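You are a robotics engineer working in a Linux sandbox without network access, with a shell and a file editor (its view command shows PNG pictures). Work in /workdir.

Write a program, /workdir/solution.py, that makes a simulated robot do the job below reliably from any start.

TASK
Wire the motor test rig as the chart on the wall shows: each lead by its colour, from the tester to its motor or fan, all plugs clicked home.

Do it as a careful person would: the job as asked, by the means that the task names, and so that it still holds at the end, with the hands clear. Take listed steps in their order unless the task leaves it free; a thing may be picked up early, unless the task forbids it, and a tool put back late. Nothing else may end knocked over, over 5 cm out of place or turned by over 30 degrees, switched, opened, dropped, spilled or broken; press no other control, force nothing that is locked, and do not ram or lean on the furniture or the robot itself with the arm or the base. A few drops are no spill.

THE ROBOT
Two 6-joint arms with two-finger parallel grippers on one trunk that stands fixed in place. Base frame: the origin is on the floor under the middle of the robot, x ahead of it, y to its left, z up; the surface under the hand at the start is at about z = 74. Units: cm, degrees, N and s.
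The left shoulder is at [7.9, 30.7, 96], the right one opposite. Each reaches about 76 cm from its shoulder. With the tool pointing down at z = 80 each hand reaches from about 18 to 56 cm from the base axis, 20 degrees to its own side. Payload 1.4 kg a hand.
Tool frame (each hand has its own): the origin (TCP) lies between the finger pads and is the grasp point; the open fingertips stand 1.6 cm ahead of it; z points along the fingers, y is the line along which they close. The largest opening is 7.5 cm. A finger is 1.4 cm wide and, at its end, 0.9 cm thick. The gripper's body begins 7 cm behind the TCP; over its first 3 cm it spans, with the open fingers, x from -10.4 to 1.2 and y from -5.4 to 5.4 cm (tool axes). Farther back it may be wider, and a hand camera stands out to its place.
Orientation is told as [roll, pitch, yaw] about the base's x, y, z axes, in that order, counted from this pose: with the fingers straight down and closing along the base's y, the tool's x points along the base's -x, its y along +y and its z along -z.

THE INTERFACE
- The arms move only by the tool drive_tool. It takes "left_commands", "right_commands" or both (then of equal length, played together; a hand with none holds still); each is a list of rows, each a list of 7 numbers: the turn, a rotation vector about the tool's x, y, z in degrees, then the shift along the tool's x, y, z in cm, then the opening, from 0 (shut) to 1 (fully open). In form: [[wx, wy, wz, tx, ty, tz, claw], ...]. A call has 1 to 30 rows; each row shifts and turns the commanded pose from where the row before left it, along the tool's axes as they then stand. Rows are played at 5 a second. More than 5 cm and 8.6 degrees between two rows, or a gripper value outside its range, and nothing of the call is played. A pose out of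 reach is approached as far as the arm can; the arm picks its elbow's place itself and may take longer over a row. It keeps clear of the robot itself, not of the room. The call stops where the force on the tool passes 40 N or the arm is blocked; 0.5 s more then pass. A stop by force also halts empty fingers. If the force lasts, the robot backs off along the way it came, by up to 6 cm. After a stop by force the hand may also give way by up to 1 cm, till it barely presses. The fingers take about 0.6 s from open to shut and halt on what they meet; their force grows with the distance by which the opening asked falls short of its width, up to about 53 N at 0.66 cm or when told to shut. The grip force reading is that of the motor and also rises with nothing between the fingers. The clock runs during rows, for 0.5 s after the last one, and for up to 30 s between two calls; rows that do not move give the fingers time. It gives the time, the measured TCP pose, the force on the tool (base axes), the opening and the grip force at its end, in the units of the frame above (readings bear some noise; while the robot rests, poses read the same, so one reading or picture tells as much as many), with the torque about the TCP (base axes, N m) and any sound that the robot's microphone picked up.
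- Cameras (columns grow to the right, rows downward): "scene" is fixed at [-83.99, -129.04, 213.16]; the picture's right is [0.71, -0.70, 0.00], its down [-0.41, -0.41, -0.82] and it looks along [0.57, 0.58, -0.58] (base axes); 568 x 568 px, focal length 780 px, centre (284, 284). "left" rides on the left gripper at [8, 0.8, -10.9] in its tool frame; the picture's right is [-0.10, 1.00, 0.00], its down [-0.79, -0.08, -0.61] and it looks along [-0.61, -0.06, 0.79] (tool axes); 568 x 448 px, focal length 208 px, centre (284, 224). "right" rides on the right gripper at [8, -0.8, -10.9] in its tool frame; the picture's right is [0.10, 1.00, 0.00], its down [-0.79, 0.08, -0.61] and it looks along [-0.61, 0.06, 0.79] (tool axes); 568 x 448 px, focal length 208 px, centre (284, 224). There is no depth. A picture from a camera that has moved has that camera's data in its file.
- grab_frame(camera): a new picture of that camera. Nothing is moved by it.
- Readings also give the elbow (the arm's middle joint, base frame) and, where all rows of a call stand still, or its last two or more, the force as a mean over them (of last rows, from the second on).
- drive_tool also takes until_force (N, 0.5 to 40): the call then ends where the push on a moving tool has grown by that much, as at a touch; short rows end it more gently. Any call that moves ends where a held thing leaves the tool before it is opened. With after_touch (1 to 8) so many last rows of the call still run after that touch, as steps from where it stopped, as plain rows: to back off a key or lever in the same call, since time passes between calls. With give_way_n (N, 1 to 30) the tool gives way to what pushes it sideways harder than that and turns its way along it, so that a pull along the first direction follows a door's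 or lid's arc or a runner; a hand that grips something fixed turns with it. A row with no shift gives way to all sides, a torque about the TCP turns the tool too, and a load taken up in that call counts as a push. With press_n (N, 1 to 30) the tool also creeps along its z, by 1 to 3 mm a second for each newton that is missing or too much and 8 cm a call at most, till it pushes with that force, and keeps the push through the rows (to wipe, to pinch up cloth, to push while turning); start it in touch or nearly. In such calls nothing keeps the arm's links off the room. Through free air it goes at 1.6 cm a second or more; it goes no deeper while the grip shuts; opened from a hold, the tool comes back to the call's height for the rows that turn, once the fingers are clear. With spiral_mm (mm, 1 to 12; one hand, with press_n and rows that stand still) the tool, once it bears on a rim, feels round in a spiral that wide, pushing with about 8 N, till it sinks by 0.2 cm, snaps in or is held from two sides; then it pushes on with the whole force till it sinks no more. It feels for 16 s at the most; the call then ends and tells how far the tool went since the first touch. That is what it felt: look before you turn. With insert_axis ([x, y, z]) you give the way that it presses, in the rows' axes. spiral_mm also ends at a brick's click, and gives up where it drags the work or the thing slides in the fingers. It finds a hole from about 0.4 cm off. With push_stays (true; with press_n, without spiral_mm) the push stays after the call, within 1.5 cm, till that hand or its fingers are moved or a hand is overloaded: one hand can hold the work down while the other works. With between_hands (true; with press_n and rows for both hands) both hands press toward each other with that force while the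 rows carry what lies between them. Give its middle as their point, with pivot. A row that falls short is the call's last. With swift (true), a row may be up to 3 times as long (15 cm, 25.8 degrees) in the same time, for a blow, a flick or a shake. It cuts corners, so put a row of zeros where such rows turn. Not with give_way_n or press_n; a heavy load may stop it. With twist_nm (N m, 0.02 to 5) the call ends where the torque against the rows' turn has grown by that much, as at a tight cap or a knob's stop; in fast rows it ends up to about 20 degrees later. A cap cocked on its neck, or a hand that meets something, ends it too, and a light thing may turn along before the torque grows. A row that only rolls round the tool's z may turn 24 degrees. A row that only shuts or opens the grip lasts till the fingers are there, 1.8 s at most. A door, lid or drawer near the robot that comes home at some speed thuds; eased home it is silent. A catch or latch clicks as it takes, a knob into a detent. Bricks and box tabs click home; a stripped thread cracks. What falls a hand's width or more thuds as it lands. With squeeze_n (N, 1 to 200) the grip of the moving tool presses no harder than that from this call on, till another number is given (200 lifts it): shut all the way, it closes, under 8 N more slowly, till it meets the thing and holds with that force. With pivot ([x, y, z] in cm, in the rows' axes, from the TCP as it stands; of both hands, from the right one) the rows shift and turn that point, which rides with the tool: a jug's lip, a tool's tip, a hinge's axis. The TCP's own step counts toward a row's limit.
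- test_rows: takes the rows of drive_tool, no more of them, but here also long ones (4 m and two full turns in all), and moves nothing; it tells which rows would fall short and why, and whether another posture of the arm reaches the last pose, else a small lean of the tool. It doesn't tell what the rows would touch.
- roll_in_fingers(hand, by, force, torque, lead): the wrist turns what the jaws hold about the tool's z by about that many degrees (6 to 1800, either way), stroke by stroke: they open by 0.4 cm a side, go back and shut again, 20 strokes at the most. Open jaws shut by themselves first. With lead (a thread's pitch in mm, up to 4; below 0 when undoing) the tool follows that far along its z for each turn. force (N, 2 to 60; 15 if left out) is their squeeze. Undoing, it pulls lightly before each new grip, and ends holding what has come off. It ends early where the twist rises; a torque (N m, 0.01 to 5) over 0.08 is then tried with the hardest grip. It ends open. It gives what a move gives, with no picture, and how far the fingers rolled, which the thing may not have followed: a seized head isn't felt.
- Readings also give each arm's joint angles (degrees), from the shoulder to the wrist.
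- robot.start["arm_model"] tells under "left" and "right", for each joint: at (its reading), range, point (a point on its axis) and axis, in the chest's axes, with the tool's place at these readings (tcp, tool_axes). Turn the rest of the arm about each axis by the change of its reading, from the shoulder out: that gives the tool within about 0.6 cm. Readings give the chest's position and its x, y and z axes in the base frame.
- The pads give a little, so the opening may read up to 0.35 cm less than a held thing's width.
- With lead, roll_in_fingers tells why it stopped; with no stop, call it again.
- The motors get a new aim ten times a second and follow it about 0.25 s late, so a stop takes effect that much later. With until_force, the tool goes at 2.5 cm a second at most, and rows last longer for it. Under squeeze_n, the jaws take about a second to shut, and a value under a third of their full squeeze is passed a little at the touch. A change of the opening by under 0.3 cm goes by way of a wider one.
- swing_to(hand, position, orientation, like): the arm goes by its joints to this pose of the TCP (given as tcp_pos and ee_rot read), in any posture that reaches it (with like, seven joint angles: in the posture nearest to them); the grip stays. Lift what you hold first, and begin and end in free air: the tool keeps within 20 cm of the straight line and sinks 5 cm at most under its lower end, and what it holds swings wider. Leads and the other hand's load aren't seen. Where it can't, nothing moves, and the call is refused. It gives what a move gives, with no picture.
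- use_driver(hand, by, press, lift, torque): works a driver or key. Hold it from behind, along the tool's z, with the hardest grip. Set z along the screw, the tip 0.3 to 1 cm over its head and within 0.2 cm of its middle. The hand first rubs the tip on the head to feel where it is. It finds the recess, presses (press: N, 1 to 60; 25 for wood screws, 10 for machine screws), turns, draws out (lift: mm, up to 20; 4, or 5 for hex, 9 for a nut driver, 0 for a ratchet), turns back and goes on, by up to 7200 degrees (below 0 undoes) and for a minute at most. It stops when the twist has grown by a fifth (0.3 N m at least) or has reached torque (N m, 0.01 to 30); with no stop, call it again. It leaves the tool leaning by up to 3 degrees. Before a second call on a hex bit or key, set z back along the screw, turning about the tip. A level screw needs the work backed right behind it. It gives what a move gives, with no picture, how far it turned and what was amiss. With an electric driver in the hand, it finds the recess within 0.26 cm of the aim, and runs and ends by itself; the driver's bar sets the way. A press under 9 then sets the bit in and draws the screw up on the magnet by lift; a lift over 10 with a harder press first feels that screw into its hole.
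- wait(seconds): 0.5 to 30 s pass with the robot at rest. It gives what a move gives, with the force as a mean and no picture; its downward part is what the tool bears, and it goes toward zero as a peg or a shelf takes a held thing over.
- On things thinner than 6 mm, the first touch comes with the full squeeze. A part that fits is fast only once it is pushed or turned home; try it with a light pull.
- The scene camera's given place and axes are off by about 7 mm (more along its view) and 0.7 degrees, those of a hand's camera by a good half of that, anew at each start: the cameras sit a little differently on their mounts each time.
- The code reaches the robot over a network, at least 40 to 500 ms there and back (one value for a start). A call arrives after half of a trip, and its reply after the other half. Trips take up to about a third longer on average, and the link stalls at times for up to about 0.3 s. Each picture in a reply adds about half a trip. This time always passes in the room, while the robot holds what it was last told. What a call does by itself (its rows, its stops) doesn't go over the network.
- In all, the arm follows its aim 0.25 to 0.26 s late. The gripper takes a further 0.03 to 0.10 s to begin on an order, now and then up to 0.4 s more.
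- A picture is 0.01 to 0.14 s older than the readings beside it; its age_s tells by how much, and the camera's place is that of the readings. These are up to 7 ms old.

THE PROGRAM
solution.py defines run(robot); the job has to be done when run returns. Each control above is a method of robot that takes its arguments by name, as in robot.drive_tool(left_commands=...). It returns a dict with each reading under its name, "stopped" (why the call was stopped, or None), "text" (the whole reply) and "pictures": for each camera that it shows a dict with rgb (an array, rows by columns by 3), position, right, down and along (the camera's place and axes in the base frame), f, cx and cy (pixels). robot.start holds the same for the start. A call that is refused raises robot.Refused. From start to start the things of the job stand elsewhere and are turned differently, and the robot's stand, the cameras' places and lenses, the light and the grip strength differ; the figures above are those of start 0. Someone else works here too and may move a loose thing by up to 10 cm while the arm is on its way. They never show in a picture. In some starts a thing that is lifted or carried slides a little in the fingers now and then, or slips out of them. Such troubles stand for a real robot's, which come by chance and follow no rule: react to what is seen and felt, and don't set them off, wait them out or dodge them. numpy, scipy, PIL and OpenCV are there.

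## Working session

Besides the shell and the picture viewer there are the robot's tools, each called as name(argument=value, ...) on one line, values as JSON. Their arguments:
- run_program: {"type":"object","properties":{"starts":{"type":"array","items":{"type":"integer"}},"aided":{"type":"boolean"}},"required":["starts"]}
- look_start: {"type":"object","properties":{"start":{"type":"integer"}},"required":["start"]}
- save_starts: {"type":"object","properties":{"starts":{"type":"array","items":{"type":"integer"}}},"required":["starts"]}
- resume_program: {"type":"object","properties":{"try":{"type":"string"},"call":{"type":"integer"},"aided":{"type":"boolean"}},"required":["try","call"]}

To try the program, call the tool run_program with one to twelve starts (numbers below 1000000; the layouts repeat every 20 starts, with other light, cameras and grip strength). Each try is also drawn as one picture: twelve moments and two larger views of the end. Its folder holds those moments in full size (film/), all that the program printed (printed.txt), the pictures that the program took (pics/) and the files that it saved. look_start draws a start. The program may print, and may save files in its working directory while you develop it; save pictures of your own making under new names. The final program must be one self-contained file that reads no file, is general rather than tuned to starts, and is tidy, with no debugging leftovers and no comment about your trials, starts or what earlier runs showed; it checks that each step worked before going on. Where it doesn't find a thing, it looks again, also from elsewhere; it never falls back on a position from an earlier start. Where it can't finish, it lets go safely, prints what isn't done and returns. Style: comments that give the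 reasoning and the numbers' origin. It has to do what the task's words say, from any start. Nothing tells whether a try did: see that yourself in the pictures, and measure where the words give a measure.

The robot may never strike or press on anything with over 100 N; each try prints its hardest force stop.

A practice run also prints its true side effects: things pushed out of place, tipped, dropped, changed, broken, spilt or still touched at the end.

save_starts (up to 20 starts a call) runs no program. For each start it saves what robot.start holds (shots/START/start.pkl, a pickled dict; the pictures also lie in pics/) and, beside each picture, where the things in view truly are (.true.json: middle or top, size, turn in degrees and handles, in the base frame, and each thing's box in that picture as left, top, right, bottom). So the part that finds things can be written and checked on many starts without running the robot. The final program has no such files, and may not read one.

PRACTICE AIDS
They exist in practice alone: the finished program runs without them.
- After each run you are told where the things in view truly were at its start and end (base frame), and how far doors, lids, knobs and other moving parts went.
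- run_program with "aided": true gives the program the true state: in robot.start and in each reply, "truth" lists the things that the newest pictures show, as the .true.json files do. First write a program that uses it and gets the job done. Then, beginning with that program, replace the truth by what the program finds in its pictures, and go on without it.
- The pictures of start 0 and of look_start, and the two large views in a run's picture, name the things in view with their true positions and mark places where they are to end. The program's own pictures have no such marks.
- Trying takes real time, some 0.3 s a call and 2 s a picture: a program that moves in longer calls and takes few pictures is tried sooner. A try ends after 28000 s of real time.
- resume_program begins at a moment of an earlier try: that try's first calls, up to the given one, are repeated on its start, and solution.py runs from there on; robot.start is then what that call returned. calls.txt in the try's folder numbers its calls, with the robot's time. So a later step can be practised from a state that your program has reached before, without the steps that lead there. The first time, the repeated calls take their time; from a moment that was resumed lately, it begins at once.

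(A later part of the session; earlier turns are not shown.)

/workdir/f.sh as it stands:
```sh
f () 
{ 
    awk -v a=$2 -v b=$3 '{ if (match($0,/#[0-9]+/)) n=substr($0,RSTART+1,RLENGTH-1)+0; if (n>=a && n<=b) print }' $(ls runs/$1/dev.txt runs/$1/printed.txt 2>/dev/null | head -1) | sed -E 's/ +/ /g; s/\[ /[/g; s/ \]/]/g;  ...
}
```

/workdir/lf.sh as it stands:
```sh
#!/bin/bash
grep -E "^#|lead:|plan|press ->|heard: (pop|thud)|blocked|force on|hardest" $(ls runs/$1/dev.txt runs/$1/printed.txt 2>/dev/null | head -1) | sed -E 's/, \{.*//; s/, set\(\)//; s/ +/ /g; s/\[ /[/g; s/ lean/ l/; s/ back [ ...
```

run_program(starts=[29,31,32,34,35,36,37,38,39,20,33,25], aided=true)

```text
start 29: the program ran to its end; ended at 980 s after 519 calls; force stops 0; side effects: none; picture: runs/020_start29/film.png
truly, at the start (base frame, cm): red lead middle [28.8, -13.9, 74.5]; red plug middle [37.7, -7.4, 74.6], turned -68.0 degrees; red plug middle [39.5, -12.3, 74.6], turned -66.0 degrees; green lead middle [29.2, 16.9, 74.4]; green plug middle [38.1, 23.2, 74.6], turned -68.0 degrees; green plug middle [39.8, 18.5, 74.6], turned -69.0 degrees; blue lead middle [28.4, -20.7, 74.4]; blue plug middle [39.4, -21.1, 74.6], turned -104.0 degrees; blue plug middle [37.8, -26.1, 74.6], turned -106.0 degrees; yellow lead middle [30.8, 11.4, 74.4]; yellow plug middle [41.3, 14.2, 74.6], turned -87.0 degrees; yellow plug middle [41.6, 9.3, 74.6], turned -89.0 degrees; white lead middle [35.1, -11.4, 74.3]; white plug middle [45.5, -8.2, 74.6], turned -86.0 degrees; white plug middle [46.0, -13.4, 74.6], turned -86.0 degrees; folded orange t-shirt middle [19.1, -56.6, 77.1], turned -89.0 degrees
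truly, at the end (base frame, cm): red lead middle [41.1, 16.1, 76.5]; red plug middle [49.8, 8.7, 78.0], turned -92.0 degrees; red plug middle [49.8, 23.4, 78.1], turned -88.0 degrees; green lead middle [39.6, 10.4, 76.1]; green plug middle [49.8, 16.0, 78.0], turned -90.0 degrees; green plug middle [49.8, 4.9, 78.1], turned -90.0 degrees; blue lead middle [41.2, -5.9, 76.3]; blue plug middle [49.7, -13.3, 78.0], turned -95.0 degrees; blue plug middle [49.8, 1.2, 78.0], turned -89.0 degrees; yellow lead middle [40.0, -11.2, 76.1]; yellow plug middle [49.8, -20.0, 77.8], turned 90.0 degrees; yellow plug middle [49.8, -2.6, 78.0], turned 93.0 degrees; white lead middle [40.5, -16.2, 76.0]; white plug middle [49.8, -6.2, 78.0], turned -88.0 degrees; white plug middle [49.8, -26.4, 78.0], turned -92.0 degrees; folded orange t-shirt middle [19.1, -56.6, 77.1], turned -89.0 degrees
All ten plugs are clicked home.
rig [51.09  1.68 78.32  0.81] real 1322 cpu 199

start 31: the program ran to its end; ended at 779 s after 447 calls; force stops 0; side effects: none; picture: runs/020_start31/film.png
truly, at the start (base frame, cm): red lead middle [27.9, -12.2, 74.3]; red plug middle [38.5, -9.6, 74.6], turned -90.0 degrees; red plug middle [38.5, -14.8, 74.6], turned -90.0 degrees; green lead middle [24.1, 22.5, 74.3]; green plug middle [35.0, 23.0, 74.6], turned -101.0 degrees; green plug middle [34.0, 17.9, 74.6], turned -101.0 degrees; blue lead middle [32.2, -22.6, 74.3]; blue plug middle [42.8, -19.7, 74.6], turned -88.0 degrees; blue plug middle [42.9, -24.9, 74.6], turned -88.0 degrees; yellow lead middle [29.7, 13.1, 74.3]; yellow plug middle [40.6, 11.8, 74.6], turned -110.0 degrees; yellow plug middle [38.8, 6.9, 74.6], turned -110.0 degrees; white lead middle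 [34.6, -4.6, 74.3]; white plug middle [45.5, -3.2, 74.6], turned -96.0 degrees; white plug middle [44.9, -8.4, 74.6], turned -96.0 degrees
truly, at the end (base frame, cm): red lead middle [39.8, 16.0, 76.4]; red plug middle [49.7, 23.5, 78.1], turned -90.0 degrees; red plug middle [49.8, 8.6, 78.0], turned -90.0 degrees; green lead middle [39.6, 10.4, 76.0]; green plug middle [49.8, 16.0, 78.0], turned -89.0 degrees; green plug middle [49.7, 4.9, 78.0], turned -90.0 degrees; blue lead middle [41.3, -6.1, 76.4]; blue plug middle [49.8, -13.5, 78.1], turned -91.0 degrees; blue plug middle [49.8, 1.2, 78.0], turned -89.0 degrees; yellow lead middle [41.3, -11.0, 76.8]; yellow plug middle [49.8, -19.9, 78.0], turned -91.0 degrees; yellow plug middle [49.8, -2.5, 78.0], turned -89.0 degrees; white lead middle [40.5, -16.2, 76.1]; white plug middle [49.8, -6.2, 78.1], turned -89.0 degrees; white plug middle [49.7, -26.4, 78.0], turned -93.0 degrees; folded orange t-shirt middle [19.1, -56.6, 77.1], turned -89.0 degrees
All ten plugs are clicked home.
rig [51.89 -0.74 78.25 -2.12] real 1123 cpu 145

start 32: the program ran to its end; ended at 741 s after 447 calls; force stops 0; side effects: none; picture: runs/020_start32/film.png
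truly, at the start (base frame, cm): red lead middle [29.4, -11.4, 74.3]; red plug middle [40.2, -13.0, 74.6], turned -112.0 degrees; red plug middle [38.3, -17.8, 74.6], turned -112.0 degrees; green lead middle [27.6, 23.7, 74.3]; green plug middle [38.5, 23.3, 74.6], turned -106.0 degrees; green plug middle [37.1, 18.3, 74.6], turned -106.0 degrees; blue lead middle [25.2, -21.8, 74.3]; blue plug middle [35.2, -26.3, 74.6], turned -128.0 degrees; blue plug middle [32.0, -30.4, 74.6], turned -128.0 degrees; yellow lead middle [31.0, 3.8, 74.3]; yellow plug middle [41.3, 7.5, 74.6], turned -82.0 degrees; yellow plug middle [41.9, 2.3, 74.6], turned -83.0 degrees; white lead middle [31.6, -3.5, 74.3]; white plug middle [42.5, -1.4, 74.6], turned -94.0 degrees; white plug middle [42.0, -6.6, 74.6], turned -94.0 degrees
truly, at the end (base frame, cm): red lead middle [36.2, 10.9, 76.4]; red plug middle [44.8, 3.6, 78.1], turned -90.0 degrees; red plug middle [44.8, 18.4, 78.0], turned -85.0 degrees; green lead middle [34.6, 5.3, 76.0]; green plug middle [44.8, 11.0, 78.0], turned -90.0 degrees; green plug middle [44.8, -0.1, 78.1], turned -90.0 degrees; blue lead middle [36.3, -11.2, 76.3]; blue plug middle [44.8, -18.5, 78.0], turned -90.0 degrees; blue plug middle [44.8, -3.8, 78.0], turned -89.0 degrees; yellow lead middle [36.3, -16.1, 76.8]; yellow plug middle [44.9, -25.0, 78.0], turned -90.0 degrees; yellow plug middle [44.8, -7.5, 78.0], turned -90.0 degrees; white lead middle [36.7, -21.2, 76.9]; white plug middle [44.8, -31.5, 78.0], turned -92.0 degrees; white plug middle [44.8, -11.2, 78.1], turned -89.0 degrees; folded orange t-shirt middle [14.1, -61.6, 77.1], turned -89.0 degrees
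All ten plugs are clicked home.
rig [45.   -3.58 78.39 -0.03] real 1103 cpu 147

start 34: the program ran to its end; ended at 1003 s after 607 calls; force stops 0; side effects: none; picture: runs/020_start34/film.png
truly, at the start (base frame, cm): red lead middle [35.9, -11.3, 74.3]; red plug middle [46.8, -10.4, 74.6], turned -99.0 degrees; red plug middle [46.0, -15.5, 74.6], turned -99.0 degrees; green lead middle [33.2, 25.7, 74.3]; green plug middle [43.3, 30.0, 74.6], turned -81.0 degrees; green plug middle [44.1, 24.9, 74.6], turned -81.0 degrees; blue lead middle [31.3, -25.3, 74.3]; blue plug middle [42.2, -24.0, 74.6], turned -97.0 degrees; blue plug middle [41.6, -29.1, 74.6], turned -97.0 degrees; yellow lead middle [30.4, 7.5, 74.3]; yellow plug middle [40.5, 11.8, 74.6], turned -81.0 degrees; yellow plug middle [41.4, 6.6, 74.6], turned -81.0 degrees; white lead middle [33.5, -0.3, 74.3]; white plug middle [44.2, 1.8, 74.6], turned -93.0 degrees; white plug middle [44.0, -3.4, 74.6], turned -93.0 degrees
truly, at the end (base frame, cm): red lead middle [41.1, 16.0, 76.5]; red plug middle [49.8, 8.6, 78.1], turned -90.0 degrees; red plug middle [49.7, 23.5, 78.0], turned -88.0 degrees; green lead middle [39.6, 10.3, 76.1]; green plug middle [49.8, 16.0, 78.0], turned -88.0 degrees; green plug middle [49.8, 4.9, 78.0], turned -91.0 degrees; blue lead middle [41.2, -6.3, 76.3]; blue plug middle [49.8, -13.5, 78.1], turned -92.0 degrees; blue plug middle [49.7, 1.1, 78.0], turned -86.0 degrees; yellow lead middle [41.6, -11.5, 76.6]; yellow plug middle [49.9, -20.0, 78.0], turned -90.0 degrees; yellow plug middle [49.8, -2.5, 78.0], turned -89.0 degrees; white lead middle [41.9, -16.3, 76.8]; white plug middle [49.8, -26.5, 78.0], turned -90.0 degrees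; white plug middle [49.8, -6.2, 78.0], turned -88.0 degrees; folded orange t-shirt middle [19.1, -56.6, 77.1], turned -89.0 degrees
yellow lead: the plug slipped out
All ten plugs are clicked home.
rig [51.18  1.16 78.32  0.07] real 1387 cpu 217

start 35: the program ran to its end; ended at 753 s after 470 calls; force stops 0; side effects: none; picture: runs/020_start35/film.png
truly, at the start (base frame, cm): red lead middle [31.2, -10.0, 74.3]; red plug middle [41.3, -14.1, 74.6], turned -126.0 degrees; red plug middle [38.3, -18.3, 74.6], turned -126.0 degrees; green lead middle [28.2, 20.5, 74.3]; green plug middle [38.5, 24.1, 74.6], turned -85.0 degrees; green plug middle [39.0, 18.9, 74.6], turned -85.0 degrees; blue lead middle [22.6, -23.7, 74.3]; blue plug middle [33.5, -25.2, 74.6], turned -111.0 degrees; blue plug middle [31.5, -30.0, 74.6], turned -111.0 degrees; yellow lead middle [22.1, 4.3, 74.4]; yellow plug middle [33.0, 8.1, 74.6], turned -79.0 degrees; yellow plug middle [32.4, 2.5, 74.8], turned -83.0 degrees; white lead middle [27.8, 0.2, 74.3]; white plug middle [38.5, -1.2, 74.6], turned -112.0 degrees; white plug middle [36.9, -6.2, 74.6], turned -111.0 degrees
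truly, at the end (base frame, cm): red lead middle [36.1, 11.0, 76.5]; red plug middle [44.8, 3.6, 78.1], turned -92.0 degrees; red plug middle [44.6, 18.4, 78.2], turned -86.0 degrees; green lead middle [34.6, 5.4, 76.2]; green plug middle [44.8, 11.0, 78.0], turned -90.0 degrees; green plug middle [44.8, -0.1, 78.0], turned -90.0 degrees; blue lead middle [36.1, -11.1, 76.7]; blue plug middle [44.8, -18.4, 78.1], turned -92.0 degrees; blue plug middle [44.7, -3.8, 78.0], turned -89.0 degrees; yellow lead middle [35.1, -16.3, 75.9]; yellow plug middle [44.8, -7.6, 78.0], turned -88.0 degrees; yellow plug middle [44.8, -24.9, 78.0], turned -92.0 degrees; white lead middle [36.7, -21.3, 77.5]; white plug middle [44.8, -11.2, 78.0], turned -88.0 degrees; folded orange t-shirt middle [14.0, -61.6, 77.1], turned -89.0 degrees; folded orange t-shirt middle [14.3, -61.2, 75.0], turned -91.0 degrees
All ten plugs are clicked home.
rig [46.   -3.75 78.26  0.06] real 1130 cpu 140

start 36: the program ran to its end; ended at 700 s after 422 calls; force stops 0; side effects: none; picture: runs/020_start36/film.png
truly, at the start (base frame, cm): red lead middle [33.6, -9.0, 74.3]; red plug middle [44.7, -7.4, 74.6], turned -91.0 degrees; red plug middle [43.6, -12.1, 74.6], turned -94.0 degrees; green lead middle [29.2, 25.9, 74.3]; green plug middle [40.0, 23.9, 74.6], turned -114.0 degrees; green plug middle [37.8, 19.1, 74.6], turned -114.0 degrees; blue lead middle [28.3, -15.8, 74.3]; blue plug middle [39.4, -16.2, 74.6], turned -104.0 degrees; blue plug middle [37.7, -21.1, 74.6], turned -108.0 degrees; yellow lead middle [28.7, 14.2, 74.3]; yellow plug middle [39.7, 15.0, 74.6], turned -99.0 degrees; yellow plug middle [38.8, 9.9, 74.6], turned -99.0 degrees; white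 lead middle [33.7, -1.3, 74.3]; white plug middle [44.6, 2.7, 74.6], turned -77.0 degrees; white plug middle [43.7, -2.7, 74.6], turned -77.0 degrees
truly, at the end (base frame, cm): red lead middle [41.1, 16.0, 76.5]; red plug middle [49.8, 8.6, 78.0], turned -90.0 degrees; red plug middle [49.7, 23.4, 78.0], turned -88.0 degrees; green lead middle [39.6, 10.4, 76.2]; green plug middle [49.8, 16.0, 78.0], turned -89.0 degrees; green plug middle [49.8, 4.9, 78.0], turned -91.0 degrees; blue lead middle [41.3, -6.2, 76.4]; blue plug middle [49.8, -13.4, 78.0], turned -92.0 degrees; blue plug middle [49.8, 1.2, 78.1], turned -89.0 degrees; yellow lead middle [41.5, -11.1, 76.6]; yellow plug middle [49.9, -20.0, 78.0], turned -90.0 degrees; yellow plug middle [49.8, -2.5, 78.0], turned -89.0 degrees; white lead middle [42.0, -16.3, 76.9]; white plug middle [49.8, -26.4, 78.0], turned -90.0 degrees; white plug middle [49.8, -6.2, 78.0], turned -88.0 degrees; folded orange t-shirt middle [19.1, -56.6, 77.1], turned -89.0 degrees
All ten plugs are clicked home.
rig [50.69  0.57 78.14 -0.73] real 1026 cpu 139

start 37: the program ran to its end; ended at 798 s after 551 calls; force stops 3, the hardest at 54 N; side effects: none; picture: runs/020_start37/film.png
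truly, at the start (base frame, cm): red lead middle [26.1, -14.7, 74.3]; red plug middle [35.4, -8.9, 74.6], turned -72.0 degrees; red plug middle [37.0, -13.8, 74.6], turned -72.0 degrees; green lead middle [16.1, 21.1, 74.3]; green plug middle [26.9, 22.8, 74.6], turned -95.0 degrees; green plug middle [26.4, 17.6, 74.6], turned -95.0 degrees; blue lead middle [26.2, -29.6, 74.3]; blue plug middle [35.7, -24.1, 74.6], turned -74.0 degrees; blue plug middle [37.1, -29.1, 74.6], turned -74.0 degrees; yellow lead middle [24.5, 10.0, 74.3]; yellow plug middle [33.8, 15.9, 74.6], turned -72.0 degrees; yellow plug middle [35.4, 10.9, 74.6], turned -72.0 degrees; white lead middle [25.1, 0.2, 74.3]; white plug middle [35.3, 4.1, 74.6], turned -83.0 degrees; white plug middle [36.0, -1.0, 74.6], turned -83.0 degrees
truly, at the end (base frame, cm): red lead middle [29.7, 16.1, 76.6]; red plug middle [39.8, 23.5, 78.0], turned -90.0 degrees; red plug middle [39.8, 8.6, 78.1], turned -91.0 degrees; green lead middle [29.6, 10.6, 76.3]; green plug middle [39.8, 16.0, 78.1], turned -90.0 degrees; green plug middle [39.8, 4.9, 78.1], turned -90.0 degrees; blue lead middle [31.2, -5.9, 76.2]; blue plug middle [39.8, -13.3, 78.0], turned -97.0 degrees; blue plug middle [39.7, 1.1, 77.9], turned -86.0 degrees; yellow lead middle [30.1, -11.3, 76.4]; yellow plug middle [39.7, -2.5, 78.0], turned -89.0 degrees; yellow plug middle [39.8, -20.0, 78.2], turned -90.0 degrees; white lead middle [32.3, -16.3, 76.5]; white plug middle [39.8, -26.3, 78.0], turned -98.0 degrees; white plug middle [39.7, -6.4, 78.2], turned -82.0 degrees; folded orange t-shirt middle [9.1, -56.6, 77.1], turned -89.0 degrees
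yellow lead: the hand was stopped on its way
green lead: the hand was stopped on its way
All ten plugs are clicked home.
rig [41.7  -0.21 78.2  -2.45] real 1198 cpu 153

start 38: the program ran to its end; ended at 1544 s after 975 calls; force stops 0; side effects: none; picture: runs/020_start38/film.png
truly, at the start (base frame, cm): red lead middle [25.4, -0.7, 74.4]; red plug middle [36.3, -0.2, 74.6], turned -100.0 degrees; red plug middle [35.4, -5.2, 74.6], turned -101.0 degrees; green lead middle [28.0, 19.1, 74.3]; green plug middle [37.0, 25.2, 74.6], turned -70.0 degrees; green plug middle [38.8, 20.3, 74.6], turned -70.0 degrees; blue lead middle [28.0, -11.8, 74.3]; blue plug middle [38.9, -11.0, 74.6], turned -99.0 degrees; blue plug middle [38.1, -16.1, 74.6], turned -99.0 degrees; yellow lead middle [29.9, 7.5, 74.3]; yellow plug middle [40.0, 11.9, 74.6], turned -80.0 degrees; yellow plug middle [40.9, 6.8, 74.6], turned -80.0 degrees; white lead middle [36.4, -0.5, 74.3]; white plug middle [46.6, 3.4, 74.6], turned -83.0 degrees; white plug middle [47.3, -1.8, 74.6], turned -83.0 degrees
truly, at the end (base frame, cm): red lead middle [41.2, 16.1, 76.5]; red plug middle [49.8, 8.6, 78.0], turned -90.0 degrees; red plug middle [49.8, 23.4, 78.1], turned -88.0 degrees; green lead middle [39.6, 10.3, 76.1]; green plug middle [49.8, 16.0, 78.0], turned -89.0 degrees; green plug middle [49.8, 4.9, 78.0], turned -90.0 degrees; blue lead middle [41.2, -6.0, 76.3]; blue plug middle [49.8, -13.4, 78.1], turned -94.0 degrees; blue plug middle [49.8, 1.1, 78.1], turned -88.0 degrees; yellow lead middle [41.1, -11.2, 77.0]; yellow plug middle [49.8, -20.0, 78.0], turned -90.0 degrees; yellow plug middle [49.7, -2.6, 78.1], turned -87.0 degrees; white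 lead middle [40.6, -16.2, 76.0]; white plug middle [49.8, -6.2, 78.1], turned -89.0 degrees; white plug middle [49.7, -26.4, 78.1], turned -91.0 degrees; folded orange t-shirt middle [19.1, -56.6, 77.1], turned -89.0 degrees
All ten plugs are clicked home.
rig [50.92  0.61 78.31 -0.87] real 2010 cpu 393

start 39: the program ran to its end; ended at 2060 s after 1365 calls; force stops 3, the hardest at 68 N; side effects: none; picture: runs/020_start39/film.png
truly, at the start (base frame, cm): red lead middle [26.9, -10.1, 74.4]; red plug middle [37.1, -6.3, 74.6], turned -84.0 degrees; red plug middle [37.7, -11.4, 74.6], turned -84.0 degrees; green lead middle [21.0, 23.4, 74.3]; green plug middle [31.9, 24.4, 74.6], turned -99.0 degrees; green plug middle [31.1, 19.3, 74.6], turned -99.0 degrees; blue lead middle [16.2, -12.5, 74.2]; blue plug middle [27.1, -11.8, 74.6], turned -100.0 degrees; blue plug middle [26.3, -16.9, 74.6], turned -100.0 degrees; yellow lead middle [25.4, 14.9, 74.3]; yellow plug middle [35.9, 11.7, 74.6], turned -121.0 degrees; yellow plug middle [33.2, 7.2, 74.6], turned -121.0 degrees; white lead middle [32.2, 2.9, 74.3]; white plug middle [42.1, 8.2, 74.6], turned -85.0 degrees; white plug middle [42.6, 3.0, 74.6], turned -85.0 degrees
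truly, at the end (base frame, cm): red lead middle [34.8, 16.0, 76.2]; red plug middle [44.8, 23.5, 78.0], turned -91.0 degrees; red plug middle [44.8, 8.6, 78.1], turned -91.0 degrees; green lead middle [34.6, 10.5, 76.1]; green plug middle [44.8, 16.0, 78.0], turned -90.0 degrees; green plug middle [44.8, 4.9, 78.1], turned -91.0 degrees; blue lead middle [36.3, -6.0, 76.4]; blue plug middle [44.8, -13.4, 78.1], turned -93.0 degrees; blue plug middle [44.8, 1.2, 78.1], turned -88.0 degrees; yellow lead middle [35.3, -9.2, 75.1]; yellow plug middle [37.3, -2.6, 75.2], turned 25.0 degrees; yellow plug middle [44.8, -19.9, 78.0], turned -91.0 degrees; white lead middle [36.6, -16.8, 77.1]; white plug middle [44.9, -26.5, 78.0], turned -90.0 degrees; white plug middle [44.8, -6.3, 78.0], turned -84.0 degrees; folded orange t-shirt middle [14.1, -56.6, 77.1], turned -89.0 degrees
yellow lead: the hand was stopped on its way
yellow lead: the hand was stopped on its way
yellow lead: the fingers rest on something
yellow lead: the hand was stopped on its way
yellow lead: the hand was stopped on its way
yellow lead: the hand was stopped on its way
yellow lead: the hand was stopped on its way
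white lead: the plug isn't as it was
yellow lead: the fingers didn't close on the plug alone
yellow lead: the fingers didn't close on the plug alone
Not plugged in: tester E
rig [45.48  1.81 78.24  1.24] real 2599 cpu 483

start 20: the program ran to its end; ended at 939 s after 594 calls; force stops 0; side effects: none; picture: runs/020_start20/film.png
truly, at the start (base frame, cm): red lead middle [28.6, -24.0, 74.4]; red plug middle [37.9, -19.1, 74.6], turned -83.0 degrees; red plug middle [40.2, -25.1, 74.6], turned -84.0 degrees; green lead middle [26.5, 14.6, 74.3]; green plug middle [37.4, 14.2, 74.6], turned -106.0 degrees; green plug middle [36.0, 9.2, 74.6], turned -106.0 degrees; blue lead middle [28.0, -28.3, 74.4]; blue plug middle [38.4, -31.3, 74.6], turned -120.0 degrees; blue plug middle [36.1, -35.8, 74.6], turned -119.0 degrees; yellow lead middle [36.0, -1.2, 74.3]; yellow plug middle [46.1, 3.4, 74.6], turned -79.0 degrees; yellow plug middle [46.7, -1.8, 74.6], turned -79.0 degrees; white lead middle [34.0, -8.9, 74.4]; white plug middle [44.5, -9.0, 74.6], turned -106.0 degrees; white plug middle [44.2, -13.3, 74.6], turned -106.0 degrees
truly, at the end (base frame, cm): red lead middle [41.2, 6.0, 76.5]; red plug middle [49.8, -1.4, 78.1], turned -90.0 degrees; red plug middle [49.7, 13.4, 78.0], turned -87.0 degrees; green lead middle [39.6, 0.3, 76.2]; green plug middle [49.8, 6.0, 78.0], turned -88.0 degrees; green plug middle [49.8, -5.0, 78.1], turned -91.0 degrees; blue lead middle [41.3, -16.0, 76.2]; blue plug middle [49.8, -23.4, 78.0], turned -92.0 degrees; blue plug middle [49.8, -8.8, 78.1], turned -88.0 degrees; yellow lead middle [41.7, -21.2, 76.3]; yellow plug middle [49.9, -30.0, 78.0], turned -90.0 degrees; yellow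 plug middle [49.8, -12.5, 78.0], turned -88.0 degrees; white lead middle [40.5, -26.3, 76.2]; white plug middle [49.8, -16.3, 78.0], turned -87.0 degrees; white plug middle [49.7, -36.5, 78.1], turned -91.0 degrees; folded orange t-shirt middle [19.1, -66.6, 77.1], turned -89.0 degrees
white lead: the plug didn't click home
All ten plugs are clicked home.
rig [50.51 -9.55 78.3  -1.3 ] real 1325 cpu 177

start 33: the program ran to its end; ended at 2395 s after 1333 calls; force stops 1, the hardest at 40 N; side effects: none; picture: runs/020_start33/film.png
truly, at the start (base frame, cm): red lead middle [24.0, -22.9, 74.3]; red plug middle [33.1, -16.8, 74.6], turned -70.0 degrees; red plug middle [34.9, -21.7, 74.6], turned -70.0 degrees; green lead middle [18.7, 17.8, 74.3]; green plug middle [29.5, 16.3, 74.6], turned -112.0 degrees; green plug middle [27.6, 11.5, 74.6], turned -112.0 degrees; blue lead middle [15.7, -25.4, 74.4]; blue plug middle [26.0, -29.0, 74.6], turned -123.0 degrees; blue plug middle [23.1, -33.4, 74.6], turned -123.0 degrees; yellow lead middle [25.9, 6.8, 74.3]; yellow plug middle [36.0, 11.8, 74.6], turned -86.0 degrees; yellow plug middle [36.4, 6.6, 74.6], turned -86.0 degrees; white lead middle [25.1, -6.8, 74.3]; white plug middle [35.1, -2.2, 74.6], turned -79.0 degrees; white plug middle [36.1, -7.3, 74.6], turned -79.0 degrees
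truly, at the end (base frame, cm): red lead middle [29.9, 5.9, 76.1]; red plug middle [39.8, 13.5, 78.0], turned -89.0 degrees; red plug middle [39.8, -1.4, 78.0], turned -90.0 degrees; green lead middle [30.7, 0.4, 76.5]; green plug middle [39.8, -5.1, 78.1], turned -90.0 degrees; green plug middle [39.8, 5.9, 78.1], turned -88.0 degrees; blue lead middle [29.8, -16.1, 76.2]; blue plug middle [39.8, -8.8, 78.1], turned -89.0 degrees; blue plug middle [39.7, -23.4, 78.1], turned -91.0 degrees; yellow lead middle [30.1, -21.9, 76.2]; yellow plug middle [39.7, -12.5, 78.0], turned -89.0 degrees; yellow plug middle [39.8, -30.0, 78.0], turned -90.0 degrees; white lead middle [32.2, -26.7, 77.4]; white plug middle [39.8, -16.4, 78.0], turned 96.0 degrees; white plug middle [39.8, -36.5, 78.1], turned 90.0 degrees; folded orange t-shirt middle [9.0, -66.6, 77.1], turned -89.0 degrees
blue lead: no plug is within reach
blue lead: no plug is within reach
blue lead: no plug is within reach
blue lead: no plug is within reach
blue lead: no plug is within reach
blue lead: no plug is within reach
blue lead: no plug is within reach
white lead: the hand didn't get down to the plug
white lead: the fingers rest on something
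blue lead: no plug is within reach
blue lead: no plug is within reach
blue lead: no plug is within reach
blue lead: no plug is within reach
All ten plugs are clicked home.
rig [39.95 -8.75 78.37 -0.03] real 2744 cpu 451

start 25: the program ran to its end; ended at 772 s after 445 calls; force stops 0; side effects: none; picture: runs/020_start25/film.png
truly, at the start (base frame, cm): red lead middle [25.1, -10.8, 74.3]; red plug middle [35.5, -6.8, 74.6], turned -81.0 degrees; red plug middle [35.9, -11.9, 74.6], turned -82.0 degrees; green lead middle [15.1, 14.6, 74.1]; green plug middle [25.9, 16.9, 74.6], turned -92.0 degrees; green plug middle [25.4, 11.5, 74.6], turned -91.0 degrees; blue lead middle [30.4, -19.1, 74.3]; blue plug middle [40.9, -20.0, 74.6], turned -111.0 degrees; blue plug middle [39.9, -25.2, 74.6], turned -113.0 degrees; yellow lead middle [31.8, 15.6, 74.3]; yellow plug middle [42.5, 17.5, 74.6], turned -94.0 degrees; yellow plug middle [42.3, 12.3, 74.6], turned -94.0 degrees; white lead middle [30.3, 7.1, 74.3]; white plug middle [41.3, 8.0, 74.6], turned -101.0 degrees; white plug middle [40.3, 2.9, 74.6], turned -101.0 degrees
truly, at the end (base frame, cm): red lead middle [36.1, 16.2, 76.4]; red plug middle [44.7, 8.7, 78.0], turned -92.0 degrees; red plug middle [44.8, 23.5, 78.0], turned -90.0 degrees; green lead middle [35.7, 10.5, 76.2]; green plug middle [44.8, 4.9, 78.0], turned -90.0 degrees; green plug middle [44.8, 16.0, 78.0], turned -90.0 degrees; blue lead middle [36.3, -6.2, 76.1]; blue plug middle [44.8, -13.4, 78.1], turned -91.0 degrees; blue plug middle [44.8, 1.2, 77.9], turned -90.0 degrees; yellow lead middle [36.4, -11.1, 76.4]; yellow plug middle [44.7, -20.0, 77.9], turned -90.0 degrees; yellow plug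 middle [44.8, -2.5, 78.0], turned -89.0 degrees; white lead middle [36.9, -16.3, 76.8]; white plug middle [44.8, -26.4, 78.1], turned -92.0 degrees; white plug middle [44.8, -6.3, 78.0], turned -85.0 degrees; folded orange t-shirt middle [14.0, -56.6, 77.1], turned -89.0 degrees
All ten plugs are clicked home.
rig [45.5   2.11 78.2   1.58] real 1126 cpu 140
```

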